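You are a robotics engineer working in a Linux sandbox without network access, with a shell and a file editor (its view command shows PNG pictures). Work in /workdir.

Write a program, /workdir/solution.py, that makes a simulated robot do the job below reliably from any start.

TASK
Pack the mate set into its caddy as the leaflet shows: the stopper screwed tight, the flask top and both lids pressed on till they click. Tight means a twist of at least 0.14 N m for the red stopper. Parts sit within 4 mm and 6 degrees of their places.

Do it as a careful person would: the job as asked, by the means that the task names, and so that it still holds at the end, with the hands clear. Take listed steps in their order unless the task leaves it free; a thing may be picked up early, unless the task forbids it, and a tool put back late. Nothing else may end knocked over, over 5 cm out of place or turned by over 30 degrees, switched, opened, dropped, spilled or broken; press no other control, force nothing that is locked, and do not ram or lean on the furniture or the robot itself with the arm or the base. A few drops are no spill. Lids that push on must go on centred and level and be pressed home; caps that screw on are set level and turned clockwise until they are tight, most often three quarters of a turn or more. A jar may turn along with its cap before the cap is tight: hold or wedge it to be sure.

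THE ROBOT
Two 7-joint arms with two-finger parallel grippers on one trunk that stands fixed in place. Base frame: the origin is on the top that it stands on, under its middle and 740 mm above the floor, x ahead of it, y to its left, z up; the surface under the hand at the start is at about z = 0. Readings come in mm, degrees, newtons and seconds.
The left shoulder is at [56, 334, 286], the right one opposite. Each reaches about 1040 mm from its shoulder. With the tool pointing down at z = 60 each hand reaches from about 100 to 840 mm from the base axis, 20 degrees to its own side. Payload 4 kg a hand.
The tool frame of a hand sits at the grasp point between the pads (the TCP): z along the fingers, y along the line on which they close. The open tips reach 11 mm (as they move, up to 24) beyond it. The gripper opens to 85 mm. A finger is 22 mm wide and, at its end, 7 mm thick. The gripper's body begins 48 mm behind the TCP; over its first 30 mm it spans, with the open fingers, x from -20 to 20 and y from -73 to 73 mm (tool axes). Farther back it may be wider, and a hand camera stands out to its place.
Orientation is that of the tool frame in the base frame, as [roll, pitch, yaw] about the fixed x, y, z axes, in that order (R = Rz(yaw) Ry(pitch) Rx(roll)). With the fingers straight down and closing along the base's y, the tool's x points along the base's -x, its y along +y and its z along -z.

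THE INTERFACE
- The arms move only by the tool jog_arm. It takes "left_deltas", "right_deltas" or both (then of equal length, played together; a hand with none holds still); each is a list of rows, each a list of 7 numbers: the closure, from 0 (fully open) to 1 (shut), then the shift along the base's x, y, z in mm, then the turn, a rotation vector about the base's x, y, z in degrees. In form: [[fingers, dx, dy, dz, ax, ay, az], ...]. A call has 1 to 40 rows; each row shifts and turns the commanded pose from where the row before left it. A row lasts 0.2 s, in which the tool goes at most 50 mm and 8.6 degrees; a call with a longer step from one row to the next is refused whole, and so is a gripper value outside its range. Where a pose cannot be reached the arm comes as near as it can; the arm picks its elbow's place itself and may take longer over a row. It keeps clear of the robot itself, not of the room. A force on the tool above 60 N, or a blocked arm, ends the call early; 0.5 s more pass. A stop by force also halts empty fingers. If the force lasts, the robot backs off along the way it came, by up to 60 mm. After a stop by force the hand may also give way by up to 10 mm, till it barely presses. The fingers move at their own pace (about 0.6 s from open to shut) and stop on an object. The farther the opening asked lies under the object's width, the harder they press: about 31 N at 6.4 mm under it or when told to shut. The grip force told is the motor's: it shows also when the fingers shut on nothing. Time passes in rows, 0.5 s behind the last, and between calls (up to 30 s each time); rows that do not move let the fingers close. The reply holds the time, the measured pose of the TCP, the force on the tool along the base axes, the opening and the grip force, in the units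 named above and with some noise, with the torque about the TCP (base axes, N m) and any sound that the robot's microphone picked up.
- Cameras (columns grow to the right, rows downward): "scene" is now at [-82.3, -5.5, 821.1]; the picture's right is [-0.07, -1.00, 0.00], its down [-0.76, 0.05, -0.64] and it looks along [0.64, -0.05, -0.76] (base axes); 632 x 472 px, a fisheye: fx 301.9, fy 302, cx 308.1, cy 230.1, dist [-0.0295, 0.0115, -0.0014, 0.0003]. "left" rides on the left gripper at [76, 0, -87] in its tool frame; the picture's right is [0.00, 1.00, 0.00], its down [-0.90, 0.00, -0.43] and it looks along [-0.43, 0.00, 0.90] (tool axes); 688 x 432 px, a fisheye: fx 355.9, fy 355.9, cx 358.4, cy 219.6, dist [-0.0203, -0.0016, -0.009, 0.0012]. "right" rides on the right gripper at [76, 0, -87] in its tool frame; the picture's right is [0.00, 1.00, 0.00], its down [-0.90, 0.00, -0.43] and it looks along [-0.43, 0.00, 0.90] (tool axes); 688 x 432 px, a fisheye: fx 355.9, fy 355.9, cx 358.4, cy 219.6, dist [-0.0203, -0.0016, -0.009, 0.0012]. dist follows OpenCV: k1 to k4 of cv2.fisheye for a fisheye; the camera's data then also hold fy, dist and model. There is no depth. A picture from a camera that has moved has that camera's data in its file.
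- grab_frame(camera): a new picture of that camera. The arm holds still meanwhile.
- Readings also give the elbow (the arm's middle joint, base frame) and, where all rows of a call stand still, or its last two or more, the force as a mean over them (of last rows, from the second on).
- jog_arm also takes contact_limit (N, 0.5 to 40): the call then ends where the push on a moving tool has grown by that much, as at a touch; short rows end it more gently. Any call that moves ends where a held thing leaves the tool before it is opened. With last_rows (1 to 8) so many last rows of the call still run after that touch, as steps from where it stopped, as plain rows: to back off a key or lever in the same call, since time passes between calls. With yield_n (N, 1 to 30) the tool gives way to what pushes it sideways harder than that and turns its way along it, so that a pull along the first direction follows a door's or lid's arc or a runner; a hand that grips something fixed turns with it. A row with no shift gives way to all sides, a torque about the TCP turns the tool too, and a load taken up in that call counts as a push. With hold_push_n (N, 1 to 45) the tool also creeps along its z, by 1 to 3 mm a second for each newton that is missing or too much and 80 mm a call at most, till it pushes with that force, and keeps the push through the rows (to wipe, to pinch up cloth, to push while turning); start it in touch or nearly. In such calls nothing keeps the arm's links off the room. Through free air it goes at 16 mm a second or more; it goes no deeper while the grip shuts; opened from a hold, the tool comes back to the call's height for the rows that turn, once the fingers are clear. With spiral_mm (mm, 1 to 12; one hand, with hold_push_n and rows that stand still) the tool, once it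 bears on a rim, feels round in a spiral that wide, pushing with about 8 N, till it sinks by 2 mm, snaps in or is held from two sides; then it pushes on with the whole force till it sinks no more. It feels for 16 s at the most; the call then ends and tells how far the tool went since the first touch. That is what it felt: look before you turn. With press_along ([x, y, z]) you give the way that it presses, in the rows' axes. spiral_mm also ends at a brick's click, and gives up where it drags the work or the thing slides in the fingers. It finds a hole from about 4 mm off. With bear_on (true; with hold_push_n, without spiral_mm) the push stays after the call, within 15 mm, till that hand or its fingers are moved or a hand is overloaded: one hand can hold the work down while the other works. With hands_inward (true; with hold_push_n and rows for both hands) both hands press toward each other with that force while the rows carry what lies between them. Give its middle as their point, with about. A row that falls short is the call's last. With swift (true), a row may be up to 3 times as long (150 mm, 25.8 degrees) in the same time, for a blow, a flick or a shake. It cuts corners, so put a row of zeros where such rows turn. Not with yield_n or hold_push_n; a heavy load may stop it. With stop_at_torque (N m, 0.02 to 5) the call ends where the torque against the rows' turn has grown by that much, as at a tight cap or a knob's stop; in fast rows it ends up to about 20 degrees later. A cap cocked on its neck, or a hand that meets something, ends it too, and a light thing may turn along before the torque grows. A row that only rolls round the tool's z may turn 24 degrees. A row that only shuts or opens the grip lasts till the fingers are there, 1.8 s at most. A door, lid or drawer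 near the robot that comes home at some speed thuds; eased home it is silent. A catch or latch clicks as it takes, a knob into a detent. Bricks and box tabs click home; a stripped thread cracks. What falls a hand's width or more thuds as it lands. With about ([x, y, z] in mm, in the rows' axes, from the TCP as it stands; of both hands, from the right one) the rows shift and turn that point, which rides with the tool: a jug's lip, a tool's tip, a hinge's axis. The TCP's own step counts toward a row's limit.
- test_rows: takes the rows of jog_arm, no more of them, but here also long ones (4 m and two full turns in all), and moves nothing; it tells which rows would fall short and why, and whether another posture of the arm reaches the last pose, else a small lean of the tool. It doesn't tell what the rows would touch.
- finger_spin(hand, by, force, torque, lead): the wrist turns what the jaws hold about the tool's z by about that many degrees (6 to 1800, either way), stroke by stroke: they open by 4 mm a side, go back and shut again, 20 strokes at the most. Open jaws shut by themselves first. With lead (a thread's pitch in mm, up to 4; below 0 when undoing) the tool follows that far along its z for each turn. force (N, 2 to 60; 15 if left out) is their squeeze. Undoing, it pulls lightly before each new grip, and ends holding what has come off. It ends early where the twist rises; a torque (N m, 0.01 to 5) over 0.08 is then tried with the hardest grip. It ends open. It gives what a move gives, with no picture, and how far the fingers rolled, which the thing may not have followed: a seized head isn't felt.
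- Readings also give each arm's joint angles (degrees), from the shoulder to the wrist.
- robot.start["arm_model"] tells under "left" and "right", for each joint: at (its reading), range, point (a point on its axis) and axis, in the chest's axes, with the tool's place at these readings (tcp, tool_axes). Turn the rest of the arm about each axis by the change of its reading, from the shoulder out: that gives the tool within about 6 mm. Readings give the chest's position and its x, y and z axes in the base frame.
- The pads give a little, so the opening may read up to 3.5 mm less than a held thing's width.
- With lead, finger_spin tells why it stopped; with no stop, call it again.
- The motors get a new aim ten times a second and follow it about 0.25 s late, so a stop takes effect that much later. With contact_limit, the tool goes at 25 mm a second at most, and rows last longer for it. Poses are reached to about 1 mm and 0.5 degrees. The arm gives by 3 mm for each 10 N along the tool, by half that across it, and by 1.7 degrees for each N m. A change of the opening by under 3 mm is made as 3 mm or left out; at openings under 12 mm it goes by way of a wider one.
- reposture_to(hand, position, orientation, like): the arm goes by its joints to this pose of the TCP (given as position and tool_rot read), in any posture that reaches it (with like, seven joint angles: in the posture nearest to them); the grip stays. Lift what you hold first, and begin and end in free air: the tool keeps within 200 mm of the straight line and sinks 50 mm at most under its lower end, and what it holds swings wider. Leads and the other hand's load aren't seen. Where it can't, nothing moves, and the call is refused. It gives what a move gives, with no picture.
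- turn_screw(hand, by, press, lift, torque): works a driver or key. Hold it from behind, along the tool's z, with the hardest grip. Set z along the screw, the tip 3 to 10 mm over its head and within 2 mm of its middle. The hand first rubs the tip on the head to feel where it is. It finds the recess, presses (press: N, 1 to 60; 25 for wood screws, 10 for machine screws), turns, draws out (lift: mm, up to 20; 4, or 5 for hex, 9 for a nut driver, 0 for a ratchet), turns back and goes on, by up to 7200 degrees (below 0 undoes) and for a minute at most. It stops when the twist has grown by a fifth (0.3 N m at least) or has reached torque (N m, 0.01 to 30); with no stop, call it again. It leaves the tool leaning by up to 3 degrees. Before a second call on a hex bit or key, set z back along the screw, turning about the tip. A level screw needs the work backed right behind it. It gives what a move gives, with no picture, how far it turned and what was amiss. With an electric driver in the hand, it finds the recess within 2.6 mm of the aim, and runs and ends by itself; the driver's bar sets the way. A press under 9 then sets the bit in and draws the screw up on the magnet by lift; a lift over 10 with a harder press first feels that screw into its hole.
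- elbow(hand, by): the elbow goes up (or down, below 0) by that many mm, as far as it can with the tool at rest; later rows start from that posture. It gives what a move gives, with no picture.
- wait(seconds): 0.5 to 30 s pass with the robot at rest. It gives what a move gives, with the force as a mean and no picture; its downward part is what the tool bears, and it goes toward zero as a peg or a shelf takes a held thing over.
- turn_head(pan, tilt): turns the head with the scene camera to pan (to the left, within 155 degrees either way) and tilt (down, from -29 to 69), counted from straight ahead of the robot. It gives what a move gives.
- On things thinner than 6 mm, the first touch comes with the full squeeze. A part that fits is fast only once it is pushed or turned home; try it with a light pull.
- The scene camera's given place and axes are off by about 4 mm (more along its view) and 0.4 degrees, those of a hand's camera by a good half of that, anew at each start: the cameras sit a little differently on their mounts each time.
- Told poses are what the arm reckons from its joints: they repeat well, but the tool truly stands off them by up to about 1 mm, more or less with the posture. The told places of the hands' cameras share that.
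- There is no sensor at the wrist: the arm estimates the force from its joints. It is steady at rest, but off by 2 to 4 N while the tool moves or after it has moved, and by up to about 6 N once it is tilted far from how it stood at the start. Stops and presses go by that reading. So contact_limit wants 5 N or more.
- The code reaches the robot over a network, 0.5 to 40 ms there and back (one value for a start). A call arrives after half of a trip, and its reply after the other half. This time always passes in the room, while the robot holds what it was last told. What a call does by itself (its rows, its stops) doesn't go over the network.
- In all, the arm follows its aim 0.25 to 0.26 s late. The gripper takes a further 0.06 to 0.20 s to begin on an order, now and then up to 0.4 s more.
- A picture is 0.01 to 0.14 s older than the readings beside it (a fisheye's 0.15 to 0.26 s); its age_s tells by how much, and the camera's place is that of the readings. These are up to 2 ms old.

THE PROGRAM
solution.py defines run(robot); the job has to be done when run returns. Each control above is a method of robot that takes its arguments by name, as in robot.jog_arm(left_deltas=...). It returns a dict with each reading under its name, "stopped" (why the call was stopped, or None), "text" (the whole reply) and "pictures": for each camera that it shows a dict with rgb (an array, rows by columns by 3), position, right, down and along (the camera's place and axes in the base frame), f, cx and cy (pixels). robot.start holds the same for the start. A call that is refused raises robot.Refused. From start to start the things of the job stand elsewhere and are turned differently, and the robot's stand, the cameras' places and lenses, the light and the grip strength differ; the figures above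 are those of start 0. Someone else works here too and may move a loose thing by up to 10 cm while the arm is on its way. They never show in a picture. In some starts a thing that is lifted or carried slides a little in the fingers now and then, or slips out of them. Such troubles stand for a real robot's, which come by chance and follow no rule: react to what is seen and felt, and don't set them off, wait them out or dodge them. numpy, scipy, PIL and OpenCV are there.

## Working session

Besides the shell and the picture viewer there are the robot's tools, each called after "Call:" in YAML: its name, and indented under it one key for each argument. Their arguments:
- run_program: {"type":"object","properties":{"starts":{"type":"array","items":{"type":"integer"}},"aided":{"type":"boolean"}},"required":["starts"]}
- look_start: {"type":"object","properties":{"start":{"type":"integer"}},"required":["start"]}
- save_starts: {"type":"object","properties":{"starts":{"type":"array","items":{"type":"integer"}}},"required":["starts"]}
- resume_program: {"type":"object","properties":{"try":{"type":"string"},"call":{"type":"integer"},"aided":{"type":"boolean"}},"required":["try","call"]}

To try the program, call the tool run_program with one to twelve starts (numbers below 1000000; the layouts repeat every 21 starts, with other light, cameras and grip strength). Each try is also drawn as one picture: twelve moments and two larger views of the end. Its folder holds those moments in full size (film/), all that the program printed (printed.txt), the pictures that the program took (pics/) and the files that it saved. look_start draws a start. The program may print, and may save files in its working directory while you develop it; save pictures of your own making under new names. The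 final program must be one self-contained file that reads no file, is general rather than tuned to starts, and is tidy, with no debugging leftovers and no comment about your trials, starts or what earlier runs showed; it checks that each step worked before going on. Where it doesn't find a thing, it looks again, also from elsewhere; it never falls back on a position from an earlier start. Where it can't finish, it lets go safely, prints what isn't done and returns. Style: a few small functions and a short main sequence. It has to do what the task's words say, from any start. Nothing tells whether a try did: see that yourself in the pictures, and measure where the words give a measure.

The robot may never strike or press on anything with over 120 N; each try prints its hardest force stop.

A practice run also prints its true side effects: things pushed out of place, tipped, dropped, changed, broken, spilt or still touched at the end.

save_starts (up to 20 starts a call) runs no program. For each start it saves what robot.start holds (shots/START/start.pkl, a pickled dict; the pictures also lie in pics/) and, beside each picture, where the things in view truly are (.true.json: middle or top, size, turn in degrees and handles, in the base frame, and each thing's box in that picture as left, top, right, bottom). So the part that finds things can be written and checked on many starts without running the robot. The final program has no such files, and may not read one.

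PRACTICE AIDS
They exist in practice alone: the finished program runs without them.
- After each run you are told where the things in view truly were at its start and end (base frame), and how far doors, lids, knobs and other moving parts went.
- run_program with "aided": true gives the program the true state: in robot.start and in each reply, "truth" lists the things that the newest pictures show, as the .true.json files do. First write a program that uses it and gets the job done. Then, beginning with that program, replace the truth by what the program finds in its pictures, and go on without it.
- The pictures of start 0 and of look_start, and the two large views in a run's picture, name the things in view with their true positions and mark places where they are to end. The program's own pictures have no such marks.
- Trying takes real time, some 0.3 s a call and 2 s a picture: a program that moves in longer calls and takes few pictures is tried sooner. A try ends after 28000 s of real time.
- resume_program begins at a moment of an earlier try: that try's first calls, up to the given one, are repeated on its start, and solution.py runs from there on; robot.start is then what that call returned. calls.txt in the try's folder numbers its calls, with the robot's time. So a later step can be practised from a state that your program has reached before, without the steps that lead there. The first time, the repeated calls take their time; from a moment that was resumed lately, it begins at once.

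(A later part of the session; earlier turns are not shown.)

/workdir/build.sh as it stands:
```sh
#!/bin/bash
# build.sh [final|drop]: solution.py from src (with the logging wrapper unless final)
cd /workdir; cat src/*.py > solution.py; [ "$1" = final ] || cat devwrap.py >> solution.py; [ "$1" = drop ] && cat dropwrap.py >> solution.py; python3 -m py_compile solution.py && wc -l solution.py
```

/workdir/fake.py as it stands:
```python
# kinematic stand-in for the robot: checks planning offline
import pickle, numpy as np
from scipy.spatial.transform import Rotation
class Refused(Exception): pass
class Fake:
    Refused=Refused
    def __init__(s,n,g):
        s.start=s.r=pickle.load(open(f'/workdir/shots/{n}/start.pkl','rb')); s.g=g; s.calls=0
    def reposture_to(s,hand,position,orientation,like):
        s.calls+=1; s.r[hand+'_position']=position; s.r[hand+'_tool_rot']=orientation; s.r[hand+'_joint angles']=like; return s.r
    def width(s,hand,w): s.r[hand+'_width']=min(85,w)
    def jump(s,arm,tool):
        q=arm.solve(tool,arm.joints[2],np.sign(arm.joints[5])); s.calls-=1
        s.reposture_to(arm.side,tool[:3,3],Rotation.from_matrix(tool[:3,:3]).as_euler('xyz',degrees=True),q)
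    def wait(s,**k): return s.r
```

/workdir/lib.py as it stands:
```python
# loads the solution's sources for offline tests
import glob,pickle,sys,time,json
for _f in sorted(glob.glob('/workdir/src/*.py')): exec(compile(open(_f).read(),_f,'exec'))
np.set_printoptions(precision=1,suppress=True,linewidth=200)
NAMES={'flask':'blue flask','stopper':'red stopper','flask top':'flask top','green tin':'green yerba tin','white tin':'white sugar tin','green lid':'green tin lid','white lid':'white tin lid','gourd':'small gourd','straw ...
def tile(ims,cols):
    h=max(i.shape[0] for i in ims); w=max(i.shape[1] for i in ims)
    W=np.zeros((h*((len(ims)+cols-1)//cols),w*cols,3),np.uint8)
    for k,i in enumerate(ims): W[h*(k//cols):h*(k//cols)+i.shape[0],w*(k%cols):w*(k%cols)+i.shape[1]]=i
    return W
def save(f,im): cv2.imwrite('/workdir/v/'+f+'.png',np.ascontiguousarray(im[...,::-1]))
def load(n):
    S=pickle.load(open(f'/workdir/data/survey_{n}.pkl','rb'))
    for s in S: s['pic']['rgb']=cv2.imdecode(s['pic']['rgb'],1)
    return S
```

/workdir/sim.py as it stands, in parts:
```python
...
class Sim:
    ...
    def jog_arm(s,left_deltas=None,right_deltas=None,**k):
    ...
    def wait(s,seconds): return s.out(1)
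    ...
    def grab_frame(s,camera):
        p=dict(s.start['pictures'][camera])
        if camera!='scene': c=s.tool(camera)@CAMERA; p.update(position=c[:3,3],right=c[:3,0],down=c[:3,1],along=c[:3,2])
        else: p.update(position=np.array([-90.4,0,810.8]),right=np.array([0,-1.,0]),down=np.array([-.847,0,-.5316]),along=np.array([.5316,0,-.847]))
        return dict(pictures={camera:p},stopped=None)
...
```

```bash
cd /workdir && cat devwrap.py dropwrap.py lg.sh ev.sh ev2.sh keep.sh; ls runs | tail -15; df -h . | tail -1; W=220 ./lg.sh 036_start141 243 256
```

```text
# ======== development wrapper (not part of the program)
import pickle, sys, time, traceback
np.set_printoptions(precision=1, suppress=True, linewidth=220)
_N={'flask':'blue flask','stopper':'red stopper','flask top':'flask top','green tin':'green yerba tin','white tin':'white sugar tin','green lid':'green tin lid','white lid':'white tin lid','gourd':'small gourd','straw':'metal straw','brush':'straw brush','caddy':'mate caddy','leaflet':'mate set leaflet'}
_S=dict(truth={},clock=0,calls=[],f=None,n=0,pics=0,cell=None,cpu=0.0)
def _log(*a):
    if _S['f']: print(f"{_S['n']:4d} {_S['clock']:6.1f}",*a,file=_S['f'],flush=True)
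def _stack():
    f=sys._getframe(2); o=[]
    while f:
        if f.f_code.co_name not in('do','jog','call','persist','run','_run','wrapped','<module>','<genexpr>','<listcomp>','<lambda>'): o.append(f.f_code.co_name)
        if f.f_code.co_name=='_run': break
        f=f.f_back
    return '>'.join(o[::-1][-4:])
class _Spy:
    def __init__(s,robot): s.robot,s.start,s.Refused=robot,robot.start,robot.Refused
    def __getattr__(s,name):
        def call(**kw):
            _S['n']+=1
            if _S['clock']>_S.get('limit',1900): raise RuntimeError('too long')
            try: r=getattr(s.robot,name)(**kw)
            except s.Refused as e:
                _S['calls'].append((name,kw,str(e))); _log(name,_stack(),'REFUSED',str(e)[:300]); raise
            keep={k:v for k,v in r.items() if k!='pictures'}
            keep['pictures']={k:dict(p,rgb=_S['pics']+i) for i,(k,p) in enumerate((r.get('pictures') or {}).items())}; _S['pics']+=len(keep['pictures'])
            _S['calls'].append((name,kw,keep)); _S['clock']=r.get('clock',_S['clock'])
            if r.get('pictures'): _S['truth'].update({t['name']:t for t in r.get('truth') or []})
            side=kw.get('hand') or ('left' if 'left_deltas' in kw else 'right' if 'right_deltas' in kw else None)
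            t=f"{side[0]} p{np.array(r[side+'_position'])} F{np.array(r[side+'_wrist_force'])} w{r[side+'_width']}" if side else kw.get('camera','')
            if name=='reposture_to': t+=f" q{np.round(r[side+'_joint angles']).astype(int)}"
            _log(name[:6],_stack(),t,*(['STOP',str(r['stopped'])[:260]] if r.get('stopped') else []),*(['HEARD',r['heard']] if r.get('heard') else []))
            if name=='finger_spin' or 'spiral_mm' in kw: _log('TEXT',r['text'][:200],'...',r['text'][-500:].replace('\n',' '))
            return r
        return call
def _vs(thing,place):
    t=_S['truth'].get(_N[thing.name]); m=apply(place,[UP*thing.height/2])[0]; s=f"{m} T{angle(place[:3,2],UP):.0f}"
    return s+(f" err{m-t['centre']} t{t['tilt']}" if t else '')
_O={}
def _wrap(name,tell):
    inner=_O[name]=globals()[name]
    def wrapped(*a,**k):
        t0=time.process_time(); r=inner(*a,**k); s=tell(r,*a,**k)
        if s: _log(f'  {name}',s,f'({time.process_time()-t0:.1f}s)')
        return r
    globals()[name]=wrapped
def _caller(): return sys._getframe(3).f_code.co_name
_wrap('fit',lambda r,th,p,v,*a,**k: None if _caller() in('identify','measure_grip','measured','<listcomp>','seen_at_seat') else f"{th.name} v{len(v)} share {r[1]:.2f} {_vs(th,r[0])}"+(f" mount {r[2][:3,3]} {Rotation.from_matrix(r[2][:3,:3]).as_rotvec(degrees=True).round(2).tolist()}" if k.get('mount_give') else ''))
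_wrap('search',lambda r,th,v,*a: f"{th.name} v{len(v)} {np.round(r[1],2).tolist()} {_vs(th,r[0][0])}")
_wrap('identify',lambda r,c,th,v,**k: f"{th.name} {_vs(th,th.place)} share {_O['fit'](th,th.place,v,(1,1,1,1,1,1),c.solids(th),**k)[1]:.2f} like {score(th,th.place[None],v,relief(c.things(th)))[0]:.2f}"+(f" mount {r[:3,3]} {Rotation.from_matrix(r[:3,:3]).as_rotvec(degrees=True).round(2).tolist()}" if k else ''))
_wrap('seen_at_seat',lambda r,c,th,v: f"{th.name} {r} {th.packed} {_vs(th,th.place)} like {evidence(th,th.place[None],v)[0]:.2f} off {(np.linalg.inv(seat_of(c,th).place)@th.place)[:3,3]}" if hasattr(v[0],'free') else None)
def _world(r,c):
    if 'logname' not in _S: pickle.dump(dict(bare=c.bare,table=c.table.place,clutter=[(s.place,s.half) for s in c.clutter+c.cloth.solids()],cloth=c.cloth.low,places={t.name:t.place for t in c.things()}),open('world.pkl','wb'))
    return ' '.join(f"clutter {s.place[:2,3]} {s.half}" for s in c.clutter+c.cloth.solids())+f" table {c.table.place[:2,3]}"
_wrap('survey',_world)
_wrap('measure_grip',lambda r,arm,v,g: f"{arm.load.name} share {r:.2f} grip {arm.grip[:3,3]} was {g[:3,3]} tilted {angle(arm.grip[:3,2],g[:3,2]):.1f} {_vs(arm.load,v.tool@arm.grip)}")
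_wrap('plan_move',lambda r,c,p,*a: f"{p.name} "+(f"{r[0].side} {tuple(map(int,r[1].kind[1:]))} h{r[1].tool[2,3]:.0f} cost {r[1].cost:.1f} {'DRAW' if r[2] is None else 'SPARE '+str(r[2].place[:3,3].round())+' T%.0f'%angle(r[2].place[:3,2],UP) if r[2].host is None else ''}" if r else 'NONE'))
_wrap('plan_screwing',lambda r,c: f"turner {r[0].side} {tuple(map(int,r[2].kind[1:]))} h{r[2].tool[2,3]:.0f}" if r else 'NONE')
def _setback(self,*a): Exception.__init__(self,*a); _log('SETBACK',*a)
Setback.__init__=_setback
_run0=run

def _run(robot):
    _S['f']=open(_S.get('logname','log.txt'),'w'); t0=time.time()
    import threading, os
    def bark():
        _log('WATCHDOG'); print('WATCHDOG',flush=True); pickle.dump((start,_S['calls']),open('calls.pkl','wb')); os._exit(3)
    dog=threading.Timer(8000,bark); dog.daemon=True; dog.start(); cv2.setNumThreads(1)
    try:
        import ctypes
            for n in ('openblas_set_num_threads','openblas_set_num_threads64_','scipy_openblas_set_num_threads64_'):
                with suppress(AttributeError): getattr(ctypes.CDLL(l),n)(1)
    except Exception: pass
    start={k:v for k,v in robot.start.items() if k!='pictures'}
    try: _run0(_Spy(robot))
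    except Exception: _log(traceback.format_exc()); print(traceback.format_exc()[-700:])
    finally:
        if 'logname' not in _S: pickle.dump((start,_S['calls']),open('calls.pkl','wb'))
        print(f"clock {_S['clock']:.0f} real {time.time()-t0:.0f} cpu {time.process_time():.0f} calls {_S['n']} pics {_S['pics']} MB {__import__('resource').getrusage(0).ru_maxrss//1024}"); dog.cancel()
run=_run


# ======== drop practice (not part of the program): lets parts fall on purpose to exercise the recovery
_D=dict(plan=None,hops=0,miss=Counter())
def _plan(arm):
    if _D['plan'] is None:
        seed=int(arm.cell.robot.start['pictures']['left']['rgb'].sum())
        d=_D['dice']=np.random.default_rng(seed)
        _D['plan']={ORDER[k]:str(d.choice(['seat','way'])) for k in d.choice(10,3,replace=False)}; _log('DROP PLAN',_D['plan']); print('drops',_D['plan'])
    return _D['plan']
def _drop(arm,shift):
    part=arm.load; how=_D['plan'].pop(part.name); _log('DROPPING',part.name,how,arm.at[:3,3])
    robot=arm.cell.robot; w=float(np.clip(1-(arm.gripped+25)/OPEN,0,1))
    arm.cell.reply=robot.jog_arm(**{arm.side+'_deltas':[[1.0,*map(float,shift),0,0,0]]+[[w,*map(float,shift),0,0,0]]*3+[[w,0,0,0,0,0,0]]*3})
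    arm.cell.reply=robot.jog_arm(**{arm.side+'_deltas':[[w,0,0,20,0,0,0]]*2+[[w,0,0,0,0,0,0]]})
    arm.fingers(0)
_hop0,_line0,_carry0,_again0,_pack0=Arm.hop,line_up,carry,find_again,pack
def _hop(arm,joints,tool):
    if arm.load and _plan(arm).get(arm.load.name)=='way' and 'carry' in _stack2():
        _D['hops']+=1
        if _D['hops']>1 or np.allclose(joints,_D['goal']):
            before=arm.at; _hop0(arm,(arm.joints+joints)/2,arm.frames((arm.joints+joints)/2)[2]); _D['hops']=0
            _drop(arm,unit((arm.at-before)[:3,3]*(1,1,0))*8)
    _hop0(arm,joints,tool)
_travel0=Arm.travel
def _travel(arm,goal,tool=None): _D['goal']=goal; return _travel0(arm,goal,tool)
Arm.hop,Arm.travel=_hop,_travel
def _stack2():
    f=sys._getframe(); o=[]
    while f: o.append(f.f_code.co_name); f=f.f_back
    return o
def line_up(arm):
    if _plan(arm).get(arm.load.name)=='seat':
        arm.slide(over(arm,seat_of(arm.cell,arm.load),_D['dice'].uniform(20,60)),15); _drop(arm,np.r_[_D['dice'].normal(0,2.5,2),0])
    _line0(arm)
def find_again(cell,thing):
    _D['miss'][thing.name]+=1
    if _D['miss'][thing.name]>3: thing.lost=False; thing.place=pose((2000,0,0)); return
    _again0(cell,thing)
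def pack(cell,part):
    host=seat_of(cell,part).host
    if _D['miss'][part.name]>3 or _D['miss'][host.name]>3: print('SKIPPED',part.name); _log('SKIPPED',part.name); return
    _pack0(cell,part)
_S['limit']=3200
#!/bin/bash
# lg.sh RUN [from [to]] : compact log
awk -v a=${2:-0} -v b=${3:-99999} '$1>=a && $1<=b' runs/$1/log.txt | grep -v -E "^ *[0-9]+ +[0-9.]+ (wait|grab_f)" | sed -E 's/ +/ /g; s/\[ /[/g' | uniq -c | sed -E 's/^ +1 +//' | cut -c1-${W:-220}
#!/bin/bash
# ev.sh RUN [from [to]] : events only
./lg.sh "$@" | grep -v -E "^ *([0-9]+ +)?[0-9]+ [0-9.]+ (repost|jog_ar|turn_h)" | sed -E 's/np.int64//g; s/\([0-9.]+s\)//' | awk '/ search /{s=1} / identify |SETBACK|plan_/{s=0} !(s && / fit /)'
#!/bin/bash
# ev2.sh RUN a b : all lines but fit spam
./lg.sh "$@" | sed -E 's/np.int64//g; s/\([0-9.]+s\)//; s/STOP stopped in row ([0-9]+).*/STOP \1/' | awk '/ search /{print; s=1; next} / identify |SETBACK|plan_/{s=0} !(s && / fit /)'
#!/bin/bash
# keeps the pictures of a batch out of runs/ (they vanish there at a restart)
for d in runs/$1_start*; do n=$(basename $d); mkdir -p keep/$n; cp -l $d/pics/*.png keep/$n/ 2>/dev/null; done
sim12
sim13
sim14
sim15
sim17
sim18
sim19
sim2
sim3
sim4
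sim5
sim6
sim7
sim8
sim9
/dev/vda        252G   14G   69G  17% /
243 591.7 search flask top v2 [0.56, 0.43, 0.37, 0.35] [556.6 -386.4 31.4] T11 err[-0.4 -0.4 0.4] t10 (0.4s)
243 591.7 identify flask top [557. -385.9 30.9] T10 err[-0. 0.1 -0.1] t10 share 0.86 like 0.57 (2.1s)
243 591.7 plan_move flask top right (0, 0) h40 cost 0.5 (0.2s)
244 595.4 jog_ar move>pick>reach_for>fingers r p[553. -378.6 127. ] F[0.2 0.8 0.1] w76.3
245 597.0 repost _travel>travel>_hop>hop r p[572.4 -390. 118. ] F[-0.4 0.5 0.7] w76.3 q[-7 45 1 75 -2 70 88]
247 598.0 fit flask top v3 share 0.79 [557. -385.8 30.8] T10 err[-0. 0.2 -0.2] t10 (0.2s)
248 599.3 jog_ar move>pick>reach_for>slide r p[567.9 -389.1 93.2] F[0.7 0.3 1.5] w76.3
249 602.0 jog_ar move>pick>reach_for>slide r p[559.3 -386.2 44.3] F[0.5 0.1 0.3] w76.3
250 603.5 jog_ar move>pick>reach_for>fingers r p[559.4 -386.2 44.3] F[0.7 -0.5 0.2] w57.6
251 605.6 jog_ar pack>move>pick>slide r p[558.9 -386.2 94.4] F[-0.1 0.1 0.1] w0.0 STOP stopped in row 6 (right hand): the held thing left the tool; the commanded pose is now the measured one
251 605.6 SETBACK the flask top slipped out of the fingers
252 607.0 jog_ar recover>find_again>find_again>fingers l p[226.1 615.4 372.7] F[-0.1 -0.4 -1.2] w85.1 HEARD thud
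253 608.7 jog_ar recover>find_again>find_again>fingers r p[558.9 -386.2 94.3] F[-0.1 0. 0.1] w85.1 HEARD thud
254 611.5 repost _travel>travel>_hop>hop r p[544.1 -385.3 223.6] F[-0.2 0.6 0.1] w85.1 q[-8 31 0 81 -1 72 47]
255 614.2 repost _travel>travel>_hop>hop r p[499.4 -379.9 339.9] F[-0.2 0.7 0.6] w85.1 q[-5 16 2 82 -1 80 8]
```

```bash
cd /workdir && cat t_drops.py; cat bench.py; python3 t_drops.py 2>&1 | tail -50
```

```text
exec(open('bench.py').read())
for name in sorted(os.listdir('keep')):
    R=Run(name); D=[i for i,l in R.events('DROPPING')]
    for i,l in R.events(r'SETBACK'):
        m=re.search(r'the (.*) slipped',l)
        if not m or any(0<=i-d<6 for d in D): continue
        part=m[1]; j=next((j for j,l in R.events(rf'plan_move {part}') if j>i),None)
        st=[l for l in R.log if re.match(rf' *{i} +[\d.]+ (jog|rep)',l)]
        if not st: st=[l for l in R.log if re.match(rf' *{i-1} +[\d.]+ (jog|rep)',l)]
        side='left' if ' l p' in st[0] else 'right'
        a=R.truth(i)[part]; b=R.truth(j or 9999)[part]; h=np.array(R.reply(i)[side+'_position'])
        pm=[l for k,l in R.events(rf'plan_move {part}') if k<i][-1]; g=max(k for k,l in R.events('reach_for>fingers') if k<i)
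        heard=[R.C[k][2].get('heard') for k in range(i-1,i+2) if isinstance(R.C[k][2],dict) and R.C[k][2].get('heard')]
        print(name[:3],name[9:],i,part,re.search(r'\(\d.*?\) h\d+',pm)[0],'t',a['tilt'],st[0].split()[3][-10:],f"dt {R.reply(i)['clock']-R.reply(g)['clock']:.0f}",'hand',h.round(),'went',round(norm((b['centre']-h)[:2])),'z',b['centre'][2],'t',b['tilt'],*heard)
# survey data sets: 0..15 (old pattern) and recorded runs; yields cell (true places), views, truth
exec(open('/workdir/ds.py').read().split('if __name__')[0])
from fake import Fake
RING=FLOOR_PLAN[(norm(FLOOR_PLAN-(330,0,0))<330)][::9]
def balance(c,V,B=None):
    B=B or {k:Balance() for k in('left','right','scene')}
    for v in V: v.gains=B[v.side].gains(v,RING if v.side=='scene' else FLOOR_PLAN[c.region()][::9])
    return B
def dataset(n):
    if n.isdigit():
        S=load(n); c=Cell(Fake(n,None)); V=[]
        for s in S:
            p=s['pic']; c.reply=s['reply']; v=View(p,pose(p['position'],np.c_[p['right'],p['down'],p['along']]),c.robot_balls()); v.side=s['cam']; V.append(v)
        W=pickle.load(open(f'data/world_{n}.pkl','rb')); c.table=Solid(W['table'],TABLE); c.bare=W['bare']; c.clutter=[Solid(p,h) for p,h in W['clutter']]
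        for t in (c.leaflet,c.caddy,*c.parts.values()): t.place=W['places'][t.name]
        T=S[-1]['truth']; T={k:T[v] for k,v in NAMES.items()}; V.sort(key=lambda v:v.side!='scene')
    else:
        R=Run(n); c=R.cell(); V=R.views(0,R.surveyed); T=R.truth(R.surveyed)
    balance(c,V); return c,V,T
SETS=[str(n) for n in range(16)]+sorted(os.listdir('/workdir/keep'))
020 4 343 green lid (0), np.int64(0)) h40 t 11 >go>travel dt 5 hand [511. 263. 164.] went 61 z 25.0 t 7
020 4 377 green lid (12), np.int64(180)) h44 t 7 e_up>slide dt 10 hand [402. -25. 191.] went 4 z 117.0 t 0
025 10 102 flask (88), np.int64(180)) h85 t 90 pick>slide dt 2 hand [912. -45.  82.] went 33 z 29.0 t 90
025 14 215 white tin (12), np.int64(180)) h69 t 0 pick>slide dt 2 hand [428. 694. 129.] went 8 z 51.0 t 0
025 18 336 green lid (37), np.int64(180)) h40 t 13 pick>slide dt 2 hand [875. 351.  97.] went 57 z 14.0 t 0
025 8 364 gourd (0), np.int64(0)) h83 t 0 pick>slide dt 1 hand [456.  72. 134.] went 2 z 47.0 t 0
026 10 293 green tin (25, 180) h70 t 0 travel>hop dt 6 hand [462. 251. 175.] went 142 z 26.0 t 90
026 10 411 white lid (0, 0) h42 t 0 pick>slide dt 1 hand [398.  74.  87.] went 8 z 14.0 t 0
026 31 147 stopper (37, 180) h37 t 0 travel>hop dt 5 hand [831. 188. 124.] went 33 z 23.0 t 0
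026 36 99 flask (88, 180) h72 t 90 pick>slide dt 2 hand [ 224. -321.   85.] went 11 z 29.0 t 90
026 36 199 stopper (75, 180) h27 t 72 travel>hop dt 5 hand [ 339. -143.  193.] went 277 z 18.0 t 93
026 40 506 brush (0, 0) h134 t 3 pick>slide dt 1 hand [211.  82. 193.] went 2 z 83.0 t 5
027 31 120 flask (50, 180) h95 t 90 travel>hop dt 6 hand [829. -79. 174.] went 183 z 29.0 t 90 thud
027 36 131 flask (88, 180) h98 t 93 pick>slide dt 3 hand [ 218. -349.   92.] went 90 z 29.0 t 90
027 44 270 green tin (12, 180) h93 t 0 pick>slide dt 2 hand [290. 179. 153.] went 7 z 58.0 t 0
027 44 339 green lid (37, 180) h40 t 2 travel>hop dt 5 hand [331. 256. 194.] went 1120 z -726.0 t 180 thud thud, thud
030 64 227 white tin (0, 0) h69 t 0 pick>slide dt 2 hand [504. 147. 130.] went 1 z 51.0 t 0
030 65 131 stopper (0, 0) h38 t 0 travel>hop dt 4 hand [736. 254. 116.] went 178 z 18.0 t 93
030 65 285 white tin (50, 180) h73 t 90 travel>hop dt 9 hand [ 79. 144. 168.] went 54 z 22.0 t 90 thud
031 76 320 green lid (25, 180) h43 t 1 travel>hop dt 6 hand [812. 287. 125.] went 26 z 22.0 t 0
031 90 101 flask (105, 180) h82 t 90 pick>slide dt 2 hand [ 684. -703.   88.] went 14 z 29.0 t 90
031 90 141 flask (125, 180) h79 t 90 travel>hop dt 10 hand [ 665. -661.  142.] went 42 z 29.0 t 90
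031 90 359 green tin (25, 180) h70 t 1 e_up>slide dt 26 hand [ 638. -185.  249.] went 18 z 70.0 t 114
031 94 331 green lid (37, 180) h40 t 0 travel>hop dt 5 hand [222. 238. 119.] went 18 z 22.0 t 0
031 94 437 white lid (0, 0) h42 t 0 travel>hop dt 5 hand [521.  97. 164.] went 8 z 14.0 t 0 thud
033 100 273 green tin (12, 180) h83 t 0 travel>hop dt 7 hand [576. 164. 234.] went 109 z 26.0 t 90 thud
033 100 453 green tin (75, 0) h48 t 90 pick>slide dt 3 hand [274. 131.  87.] went 37 z 26.0 t 90
033 100 639 green tin (62, 0) h84 t 90 travel>hop dt 8 hand [287.  97. 112.] went 13 z 26.0 t 90
033 103 433 gourd (0, 0) h83 t 12 travel>hop dt 6 hand [566. 287. 236.] went 15 z 59.0 t 50
033 105 555 brush (0, 0) h134 t 3 travel>hop dt 5 hand [641. 198. 311.] went 244 z -734.0 t 89 thud thud thud
033 99 112 flask (88, 180) h72 t 90 pick>slide dt 2 hand [ 223. -318.   88.] went 37 z 29.0 t 90
034 113 308 green tin (25, 180) h70 t 0 l>_hop>hop dt 6 hand [545. 416. 204.] went 71 z 45.0 t 61 thud
035 132 232 flask top (12, 0) h47 t 12 pick>slide dt 2 hand [ 665. -434.  104.] went 819 z -711.0 t 90 thud, thud
035 134 178 stopper (0, 0) h38 t 0 l>_hop>hop dt 5 hand [613. 145. 191.] went 83 z 73.0 t 0 thud thud, thud
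035 134 396 white tin (62, 180) h69 t 90 l>_hop>hop dt 6 hand [543. 708. 108.] went 84 z 22.0 t 90
036 140 349 green lid (12, 0) h42 t 1 e_up>slide dt 12 hand [569. 280. 166.] went 1 z 117.0 t 0
036 141 251 flask top (0, 0) h40 t 10 pick>slide dt 2 hand [ 559. -386.   94.] went 819 z -711.0 t 90 thud thud
036 150 316 white tin (50, 180) h73 t 90 l>_hop>hop dt 8 hand [538. 258. 146.] went 342 z -718.0 t 90 thud
```

```bash
cd /workdir && sed -n 245,254p runs/036_start141/calls.txt | cut -c1-260; cat > solution.py <<'EOF'
import numpy as np
def tell(r, what):
    t = [x for x in r.get("truth") or [] if x["name"] == "flask top"]
    print(what, r["clock"], r["right_position"], r["right_width"], r["right_grasp_force"], r["stopped"], r.get("heard"), t and (t[0]["centre"], t[0]["tilt"]))
def run(robot):
    c = 1 - (58 - 6.5) / 85
    tell(robot.jog_arm(right_deltas=[[c, 0, 0, 0, 0, 0, 0]] * 3), "shut")
    tell(robot.jog_arm(right_deltas=[[c, 0, 0, 10, 0, 0, 0]] * 5 + [[c, 0, 0, 0, 0, 0, 0]]), "lift")
    tell(robot.wait(seconds=2), "wait")
    tell(robot.grab_frame(camera="right") | robot.wait(seconds=0.5), "look")
EOF
```

```text
245 597.0 s reposture_to
246 598.0 s wait
247 598.0 s grab_frame
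248 599.3 s jog_arm
249 602.0 s jog_arm
250 603.5 s jog_arm
251 605.6 s jog_arm
252 607.0 s jog_arm
253 608.7 s jog_arm
254 611.5 s reposture_to
```

Call:
resume_program:
  try: "036_start141"
  call: 249
  aided: true

```text
start 141: the program ran to its end; ended at 609 s after 5 calls; force stops 0; side effects: none; picture: runs/037_start141/film.png
truly, at the start (base frame, mm): mate caddy middle [444.0, -36.0, 23.0], turned -157.0 degrees; blue flask middle [212.0, -320.0, 29.0], turned 86.0 degrees; green yerba tin middle [434.0, 296.0, 58.0], turned 128.0 degrees; white sugar tin middle [602.0, 274.0, 22.0], turned -91.0 degrees; small gourd middle [396.0, -346.0, 47.0], turned -111.0 degrees; metal straw middle [331.0, 297.0, 92.0], turned 92.0 degrees; straw brush middle [332.0, 354.0, 83.0], turned 92.0 degrees; red stopper middle [281.0, -214.0, 17.0], turned 105.0 degrees; flask top middle [557.0, -386.0, 31.0], turned 130.0 degrees; green tin lid middle [557.0, 415.0, 18.0], turned 103.0 degrees; white tin lid middle [515.0, 274.0, 22.0], turned -4.0 degrees; flask board middle [426.0, -297.0, 4.0], turned 88.0 degrees; tin board middle [415.0, 330.0, 19.0], turned 92.0 degrees; mate set leaflet middle [163.0, -12.0, 133.0], turned 90.0 degrees
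truly, at the end (base frame, mm): 
shut 603.5 [559.4, -386.1, 44.5] 57.6 17.6 None None ([557.0, -386.0, 31.0], 10)
lift 605.3 [559.7, -386.3, 94.3] 51.9 0.1 stopped in row 6 (right hand): the held thing left the tool; the commanded pose is now the measured one None ([565.0, -494.0, 31.0], 172)
wait 607.8 [559.7, -386.3, 94.2] 51.9 0.1 None None []
look 608.8 [559.7, -386.3, 94.2] 51.9 0.1 None None []
```

```bash
cd /workdir; ls runs/037_start141 runs/037_start141/film; cat runs/037_start141/printed.txt
```

```text
runs/037_start141:
calls.txt
film
film.png
pics
printed.txt
solution.py

runs/037_start141/film:
00_0s.png
01_25s.png
02_45s.png
03_72s.png
04_106s.png
05_139s.png
06_177s.png
07_238s.png
08_298s.png
09_383s.png
10_466s.png
11_609s.png
shut 603.5 [559.4, -386.1, 44.5] 57.6 17.6 None None ([557.0, -386.0, 31.0], 10)
lift 605.3 [559.7, -386.3, 94.3] 51.9 0.1 stopped in row 6 (right hand): the held thing left the tool; the commanded pose is now the measured one None ([565.0, -494.0, 31.0], 172)
wait 607.8 [559.7, -386.3, 94.2] 51.9 0.1 None None []
look 608.8 [559.7, -386.3, 94.2] 51.9 0.1 None None []
```

View /workdir/runs/037_start141/film.png

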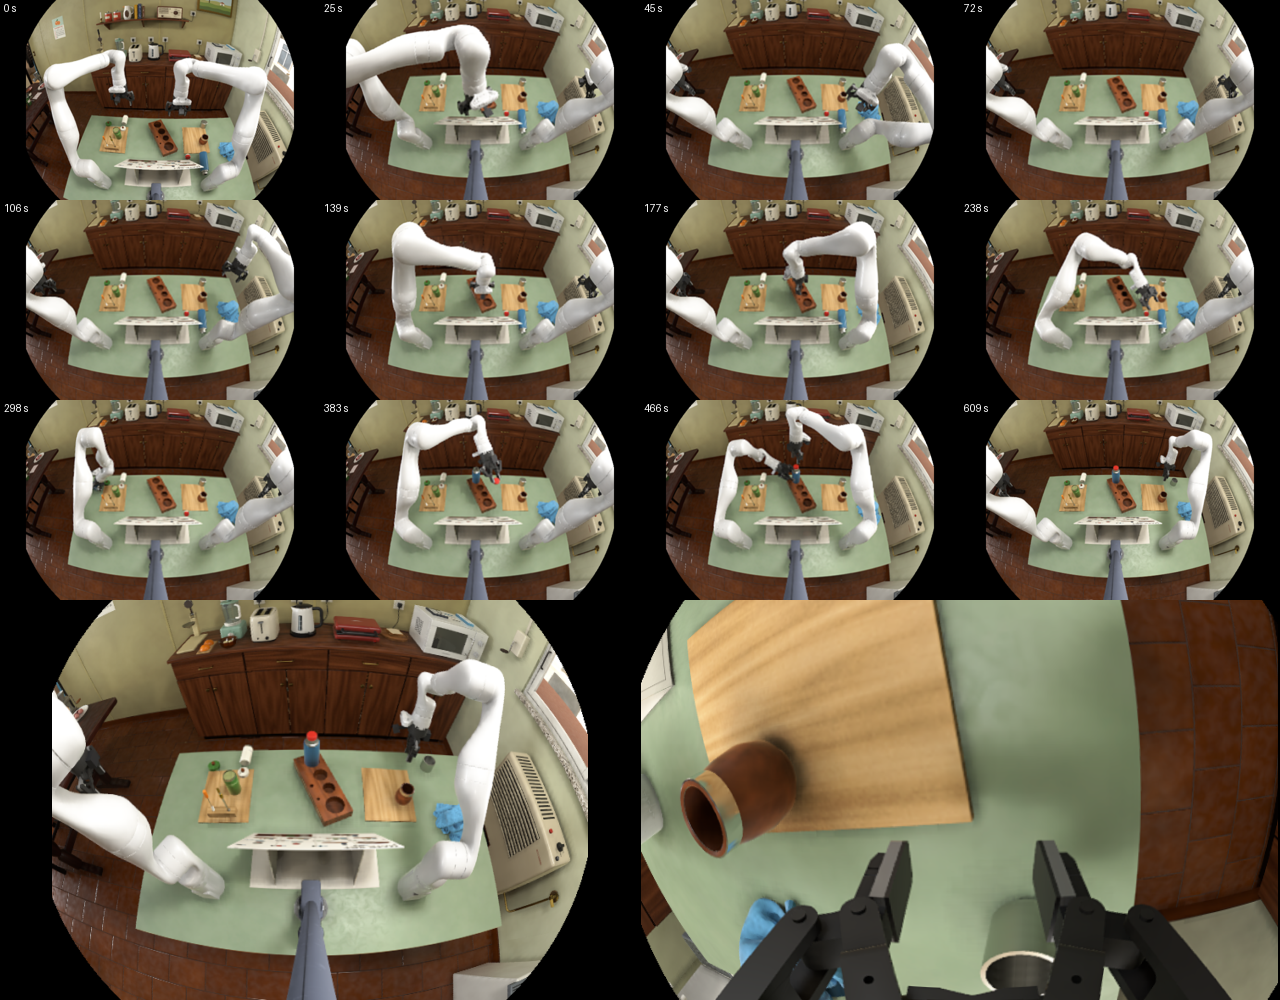

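```bash
cd /workdir && sed -i 's/58 - 6.5/58 - 3.0/' solution.py && sed -i 's/    tell(robot.wait(seconds=2), "wait")/    tell(robot.wait(seconds=2), "wait"); tell(robot.jog_arm(right_deltas=[[c, 0, 0, 30, 0, 0, 0]] * 5), "up")/' solution.py && cat solution.py
```

```text
import numpy as np
def tell(r, what):
    t = [x for x in r.get("truth") or [] if x["name"] == "flask top"]
    print(what, r["clock"], r["right_position"], r["right_width"], r["right_grasp_force"], r["stopped"], r.get("heard"), t and (t[0]["centre"], t[0]["tilt"]))
def run(robot):
    c = 1 - (58 - 3.0) / 85
    tell(robot.jog_arm(right_deltas=[[c, 0, 0, 0, 0, 0, 0]] * 3), "shut")
    tell(robot.jog_arm(right_deltas=[[c, 0, 0, 10, 0, 0, 0]] * 5 + [[c, 0, 0, 0, 0, 0, 0]]), "lift")
    tell(robot.wait(seconds=2), "wait"); tell(robot.jog_arm(right_deltas=[[c, 0, 0, 30, 0, 0, 0]] * 5), "up")
    tell(robot.grab_frame(camera="right") | robot.wait(seconds=0.5), "look")
```

Call:
resume_program:
  try: "036_start141"
  call: 249
  aided: true

```text
start 141: the program ran to its end; ended at 611 s after 6 calls; force stops 0; side effects: mt top is still touched; picture: runs/038_start141/film.png
truly, at the start (base frame, mm): mate caddy middle [444.0, -36.0, 23.0], turned -157.0 degrees; blue flask middle [212.0, -320.0, 29.0], turned 86.0 degrees; green yerba tin middle [434.0, 296.0, 58.0], turned 128.0 degrees; white sugar tin middle [602.0, 274.0, 22.0], turned -91.0 degrees; small gourd middle [396.0, -346.0, 47.0], turned -111.0 degrees; metal straw middle [331.0, 297.0, 92.0], turned 92.0 degrees; straw brush middle [332.0, 354.0, 83.0], turned 92.0 degrees; red stopper middle [281.0, -214.0, 17.0], turned 105.0 degrees; flask top middle [557.0, -386.0, 31.0], turned 130.0 degrees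; green tin lid middle [557.0, 415.0, 18.0], turned 103.0 degrees; white tin lid middle [515.0, 274.0, 22.0], turned -4.0 degrees; flask board middle [426.0, -297.0, 4.0], turned 88.0 degrees; tin board middle [415.0, 330.0, 19.0], turned 92.0 degrees; mate set leaflet middle [163.0, -12.0, 133.0], turned 90.0 degrees
truly, at the end (base frame, mm): mate caddy middle [444.0, -36.0, 23.0], turned -157.0 degrees; blue flask middle [547.0, 0.0, 95.0], turned 137.0 degrees; green yerba tin middle [434.0, 296.0, 58.0], turned 128.0 degrees; white sugar tin middle [602.0, 274.0, 22.0], turned -91.0 degrees; small gourd middle [396.0, -346.0, 47.0], turned -111.0 degrees; metal straw middle [331.0, 297.0, 92.0], turned 92.0 degrees; straw brush middle [332.0, 354.0, 83.0], turned 92.0 degrees; red stopper middle [547.0, 0.0, 179.0], turned 38.0 degrees; flask top middle [557.0, -387.0, 231.0], turned 130.0 degrees; green tin lid middle [557.0, 415.0, 18.0], turned 103.0 degrees; white tin lid middle [515.0, 274.0, 22.0], turned -4.0 degrees; flask board middle [426.0, -297.0, 4.0], turned 88.0 degrees; sky-blue t-shirt middle [284.0, -573.0, 32.0], its own corners (two of the hem, then the upper outer ends) [[280.0, -494.0, 1.0], [288.0, -566.0, 1.0], [186.0, -622.0, 1.0], [361.0, -518.0, 1.0]], the middle of its top edge [262.0, -657.0, 5.0], 20% lying open
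shut 603.7 [559.3, -386.1, 44.5] 57.6 17.2 None None ([557.0, -386.0, 31.0], 10)
lift 605.4 [559.3, -386.2, 94.5] 57.6 17.5 None None ([557.0, -386.0, 81.0], 10)
wait 608.0 [559.3, -386.2, 94.4] 57.6 16.8 None None ([557.0, -386.0, 81.0], 10)
up 609.5 [559.5, -386.7, 244.6] 57.6 17.3 None None ([557.0, -387.0, 231.0], 10)
look 610.5 [559.5, -386.5, 243.9] 57.6 17.6 None None ([557.0, -387.0, 231.0], 10)
```

```bash
cd /workdir; ./build.sh; cat t_135.py; cat t_v2.py; W=200 ./ev.sh 036_start150 | grep -n -E "SETBACK|DROP|plan_move|identify" | tail -32
```

```text
1966 solution.py
exec(open('t_mc.py').read().split("if __name__=='__main__':\n    good")[0])
R=Run('035_start135'); c=R.cell(158); c.reply=dict(c.reply)
for a in c.arms: setq(a,np.r_[REST,0])
p=c.parts['stopper']; p.place=pose((711.8,269.7,29.5))@turn(1,178); f=c.parts['flask']; f.place=seat_of(c,f).place; f.packed=True
for t in c.things(p)[1:]: print(t.name,t.middle,round(min(s.distance(p.middle) for s in t.solids())))
t0=time.time(); print(chain(c,p),time.time()-t0)
exec(open('bench.py').read())
ims=[]
for n,name,a,b in eval(sys.argv[1]):
    R=Run(n)
    for i in [k for k in R.pics if a<=k<=b]:
        v=R.view(i); m=np.array(R.truth(i)[name]['centre']); x,y=v.project(m).astype(int)
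        if not (0<x<688 and 0<y<432): continue
        im=np.pad(v.rgb,((150,150),(150,150),(0,0)))[y+20:y+280,x:x+300]; im=cv2.resize(im,None,fx=1.2,fy=1.2); cv2.putText(im,f'{n[9:]} {i}',(4,14),0,.5,(255,255,0),1); ims.append(im)
save('a',tile(ims,4))
147:472 1010.2 plan_move green tin NONE 
149:481 1049.4 identify green tin [505. -222.9 25.5] T90 err[-0. -0.9 -0.5] t90 share 0.89 like 0.60 
150:481 1049.4 plan_move green tin NONE 
151:481 1049.4 SETBACK no grasp brings the green tin to its place
152:481 1049.4 plan_move green tin NONE 
154:489 1090.3 identify green tin [504.9 -223. 25.1] T89 err[-0.1 -1. -0.9] t90 share 0.88 like 0.59 
155:489 1090.3 plan_move green tin NONE 
156:489 1090.3 SETBACK no grasp brings the green tin to its place
157:489 1090.3 plan_move green tin NONE 
159:497 1128.8 identify green tin [504.9 -223. 25.1] T89 err[-0.1 -1. -0.9] t90 share 0.87 like 0.59 
160:497 1128.8 plan_move green tin NONE 
161:497 1128.8 SETBACK no grasp brings the green tin to its place
162:497 1128.8 plan_move green tin NONE 
164:505 1169.7 identify green tin [504.9 -223. 25.1] T89 err[-0.1 -1. -0.9] t90 share 0.86 like 0.59 
165:505 1169.7 plan_move green tin NONE 
166:505 1169.7 SETBACK no grasp brings the green tin to its place
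167:505 1169.7 plan_move green tin NONE 
169:513 1210.6 identify green tin [504.9 -223.1 25.2] T90 err[-0.1 -1.1 -0.8] t90 share 0.85 like 0.59 
170:513 1210.6 plan_move green tin NONE 
171:513 1210.6 SETBACK no grasp brings the green tin to its place
172:513 1210.6 plan_move green tin NONE 
174:521 1251.5 identify green tin [504.9 -223.2 25.2] T90 err[-0.1 -1.2 -0.8] t90 share 0.85 like 0.59 
175:521 1251.5 plan_move green tin NONE 
176:521 1251.5 SETBACK no grasp brings the green tin to its place
177:521 1251.5 plan_move green tin NONE 
179:529 1292.3 identify green tin [505. -223.1 25. ] T89 err[-0. -1.1 -1. ] t90 share 0.87 like 0.59 
180:529 1292.3 plan_move green tin NONE 
181:529 1292.3 SETBACK no grasp brings the green tin to its place
182:529 1292.3 plan_move green tin NONE 
184:537 1333.2 identify green tin [505.1 -223.1 25.1] T89 err[0.1 -1.1 -0.9] t90 share 0.87 like 0.59 
185:537 1333.2 plan_move green tin NONE 
186:537 1333.2 SETBACK no grasp brings the green tin to its place
```

```bash
cd /workdir && cat ds.py; cat t_mc.py; cat ed.py; cat par.sh
```

```text
# recorded runs as data: Run(name).views(a,b) for calls a..b
exec(open('/workdir/lib.py').read())
import re,os,copy
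class _R:
    Refused=Exception
class Run:
    def __init__(s,name):
        s.name=name; s.start,s.C=pickle.load(open(f'/workdir/runs/{name}/calls.pkl','rb')); s.log=open(f'/workdir/runs/{name}/log.txt').read().split('\n')
        s.files=[f for f in sorted(glob.glob(f'/workdir/keep/{name}/*.png'),key=lambda f:int(os.path.basename(f).split('_')[0])) if '/000_' not in f]
        s.ctx={}; s.mounts=[]
        for l in s.log:
            m=re.match(r' *(\d+) +[\d.]+ grab_f (\S*) (\w+)',l)
            if m: s.ctx[int(m[1])]=m[2]; side=m[3]
            m=re.match(r' *(\d+) .*identify caddy.*mount \[([^]]*)\] (\[[^]]*\])',l)
            if m: s.mounts.append((int(m[1]),side,pose(np.array(m[2].split(),float),Rotation.from_rotvec(eval(m[3]),degrees=True).as_matrix())))
        s.pics=list(s.ctx); s.surveyed=next((int(l.split()[0]) for l in s.log if re.match(r' *\d+ +[\d.]+ +survey ',l)),None)
    def events(s,pat): return [(int(l.split()[0]),l) for l in s.log if re.search(pat,l)]
    def reply(s,i): return next(r for n,k,r in s.C[:i][::-1] if isinstance(r,dict) and 'clock' in r)
    def truth(s,i):
        T={t['name']:t for t in s.start.get('truth',[])}
        for n,k,r in s.C[:i]:
            if n=='grab_frame': T.update({t['name']:t for t in r.get('truth',[])})
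        return {k:T[v] for k,v in NAMES.items() if v in T}
    def cell(s,i=None,world=True):
        r=_R(); r.start=s.start; c=Cell(r)
        if i: c.reply=s.reply(i)
        if world:
            W=pickle.load(open(f'/workdir/runs/{s.name}/world.pkl','rb')); c.table=Solid(W['table'],TABLE); c.bare=W['bare']; c.clutter=[Solid(p,h) for p,h in W['clutter']]
            T=s.truth(max(i or 0,s.surveyed))
            for t in (c.leaflet,c.caddy,*c.parts.values()):
                t.place=W['places'].get(t.name); u=T.get(t.name)
                if u and not isinstance(t,Part): t.place=pose(np.array(u['centre'])*(1,1,0))@turn(2,u['yaw'])
                elif u and (u['tilt']<4 or t.place is None or norm(t.middle-u['centre'])>20): t.place=pose(np.array(u['centre'])-UP*t.height/2)
        return c
    def view(s,i,calibrated=False):
        n,k,r=s.C[i-1]; side=k['camera']; p=dict(r['pictures'][side]); p['rgb']=cv2.imread(s.files[p['rgb']])[...,::-1].copy()
        c=s.cell(i,False); axes=Rotation.from_matrix(np.c_[p['right'],p['down'],p['along']]).as_matrix()
        if side=='scene': v=View(p,pose(p['position'],axes),c.robot_balls())
        else:
            tool=pose(c.reply[side+'_position'],axes@CAMERA[:3,:3].T); mount=CAMERA
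            for j,sd,m in s.mounts:
                if sd==side and (j<i or calibrated): mount=mount@m
            v=View(p,tool@mount,c.robot_balls(),tool)
        v.call,v.side=i,side; return v
    def views(s,a,b,**k): return [s.view(i,**k) for i in s.pics if a<=i<=b]
def draw(v,items=(),scale=1,label=None):
    im=cv2.resize(v.rgb,None,fx=scale,fy=scale,interpolation=cv2.INTER_CUBIC if scale>1 else cv2.INTER_AREA)
    for th,place,col in items:
        pts=apply(place,th.outline(apply(np.linalg.inv(place),[v.place[:3,3]])[0])[0]); pts=pts[v.local(pts)[:,2]>0]
        for x,y in ((v.project(pts)+.5)*scale).astype(int):
            if 0<=x<im.shape[1] and 0<=y<im.shape[0]: im[y,x]=col
    cv2.putText(im,str(label or v.call),(4,14),0,.5,(255,255,0),1); return im
if __name__=='__main__':
    R=Run(sys.argv[1]); V=R.views(int(sys.argv[2]),int(sys.argv[3])); sc=float(sys.argv[4]) if len(sys.argv)>4 else .5
    save('a',tile([draw(v,scale=sc) for v in V],max(1,int(2.1/sc))))
# Monte Carlo: can a part in a random resting pose be brought to its seat (planning only)?
exec(open('bench.py').read())
KS=eval(os.environ.get('KS','range(10)'))
def world(n):
    r=_R(); r.start=pickle.load(open(f'shots/{n}/start.pkl','rb')); c=Cell(r); c.reply=dict(r.start)
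    W=pickle.load(open(f'data/world_{n}.pkl','rb')); c.table=Solid(W['table'],TABLE); c.bare=W['bare']; c.clutter=[Solid(p,h) for p,h in W['clutter']]
    for t in (c.leaflet,c.caddy,*c.parts.values()): t.place=W['places'][t.name]
    for a in c.arms: setq(a,np.r_[REST,0])
    return c
def setq(a,q,t=None):
    t=a.frames(q)[2] if t is None else t
    a.cell.reply.update({a.side+'_joint angles':q,a.side+'_position':t[:3,3],a.side+'_tool_rot':Rotation.from_matrix(t[:3,:3]).as_euler('xyz',degrees=True)})
def sample(seed):
    d=np.random.default_rng(seed); c=world(int(d.integers(20))); k=int(d.choice(KS)); p=c.parts[ORDER[k]]; home=p.middle
    for name in ORDER[:k]: q=c.parts[name]; q.place=seat_of(c,q).place; q.packed=True
    for _ in range(200):
        ways=p.stances(); w=int(d.choice([len(ways)-1] if os.environ.get('OVER') else [0]*(len(KS)>2)+[1,1,1,len(ways)-1])) or int(p.thin); way=ways[w][0]
        spot=(home+(c.caddy.middle-home)*d.random())*(1,1,0)+np.r_[d.normal(0,80,2),0]
        pl=pose(spot)@turn(2,d.uniform(0,360))@shifted(way,-UP*BOARD/2); b=p.balls(pl)
        room=clearance(b[None,:,:3],b[:,3],c.solids(p)+POLE+[a.solids()[0] for a in c.arms],-100)[0]
        if room>0 and c.table.distance(spot)<0: p.place=pl; return c,p,room
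def chain(c,p,n=5):
    o=[]
    for _ in range(n):
        m=plan_move(c,p,c.arms)
        if not m: return False,o
        arm,g,seat=m; o.append(f"{arm.side[0]}{int(g.kind[1])}"+('D' if seat is None else '' if seat.host else 'S' if seat.place[2,2]>.99 else 'T%.0f'%angle(seat.place[:3,2],UP)))
        c.tried[arm,g.kind]+=1; c.tried[arm,p]+=1
        if seat and seat.host: return True,o
        c.tried['detour',p]+=1
        if seat: p.place=seat.place if seat.place[2,2]<.5 else pose(seat.place[:3,3]*(1,1,0)); c.spares[p][:]=[s for s in c.spares[p] if s is not seat]; continue
        paths,costs=pick_paths(arm,p,g,arm.obstacles(p)); J,e=arm.postures(paths,arm.obstacles(p)); b=np.argmin(costs+e)
        if not np.isfinite((costs+e)[b]): return False,o
        grip=np.linalg.inv(paths[b,1])@p.place; setq(arm,J[b,1],paths[b,1]); c.reply[arm.side+'_width']=g.width
        new=plan_drag(arm,p,grip)[1]@grip; o[-1]+='^'*int(new[2,3]-p.place[2,3]>20); new[2,3]=p.place[2,3]; o[-1]+=f"{norm((new-p.place)[:3,3]):.0f}"; p.place=new; setq(arm,np.r_[REST,0])
    return False,o
if __name__=='__main__':
    good=n=0
    for seed in (range(*map(int,sys.argv[1:4])) if sys.argv[1]!='only' else map(int,sys.argv[2:])):
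        c,p,room=sample(seed); t0=time.process_time(); s=f"{seed} {p.name} T{angle(p.place[:3,2],UP):.0f} at {p.middle[:2].round()} room {min(room,99):.0f} dcad {c.caddy.solids()[0].distance(p.middle):.0f} dcol {min(norm((p.middle-a.shoulder)[:2]) for a in c.arms):.0f}"
        ok,o=chain(c,p); good+=ok; n+=1
        if not ok or len(o)>2 or len(KS)<3: print('ok  ' if ok else 'FAIL',s,*o,f'{time.process_time()-t0:.0f}s',flush=True)
    print(good,'of',n)
def sub(f,a,b):
    f=f if '.' in f else __import__('glob').glob(f'/workdir/src/{f}_*.py')[0]
    s=open(f).read(); assert s.count(a)==1,(f,a,s.count(a)); open(f,'w').write(s.replace(a,b))
def redo(f,name,new):
    """replaces a whole function or method"""
    import re
    f=__import__('glob').glob(f'/workdir/src/{f}_*.py')[0]; L=open(f).read().split('\n')
    hit=[i for i,l in enumerate(L) if re.match(rf' *(def|class) {name}\b',l)]; assert len(hit)==1,(name,hit)
    i=hit[0]; ind=len(L[i])-len(L[i].lstrip()); j=i+1
    while j<len(L) and (not L[j].strip() or len(L[j])-len(L[j].lstrip())>ind): j+=1
    while not L[j-1].strip(): j-=1
    if new.strip(): L[i:j]=new.strip('\n').split('\n')
    else: L[i:j+2-(ind>0)]=[]
    open(f,'w').write('\n'.join(L))
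#!/bin/bash
# par.sh script "args1" "args2"
export OMP_NUM_THREADS=1 OPENBLAS_NUM_THREADS=1 OPENCV_FOR_THREADS_NUM=1
python3 $1 $2 > /tmp/a 2>&1 & python3 $1 $3 > /tmp/b 2>&1; wait; cat /tmp/a /tmp/b
```

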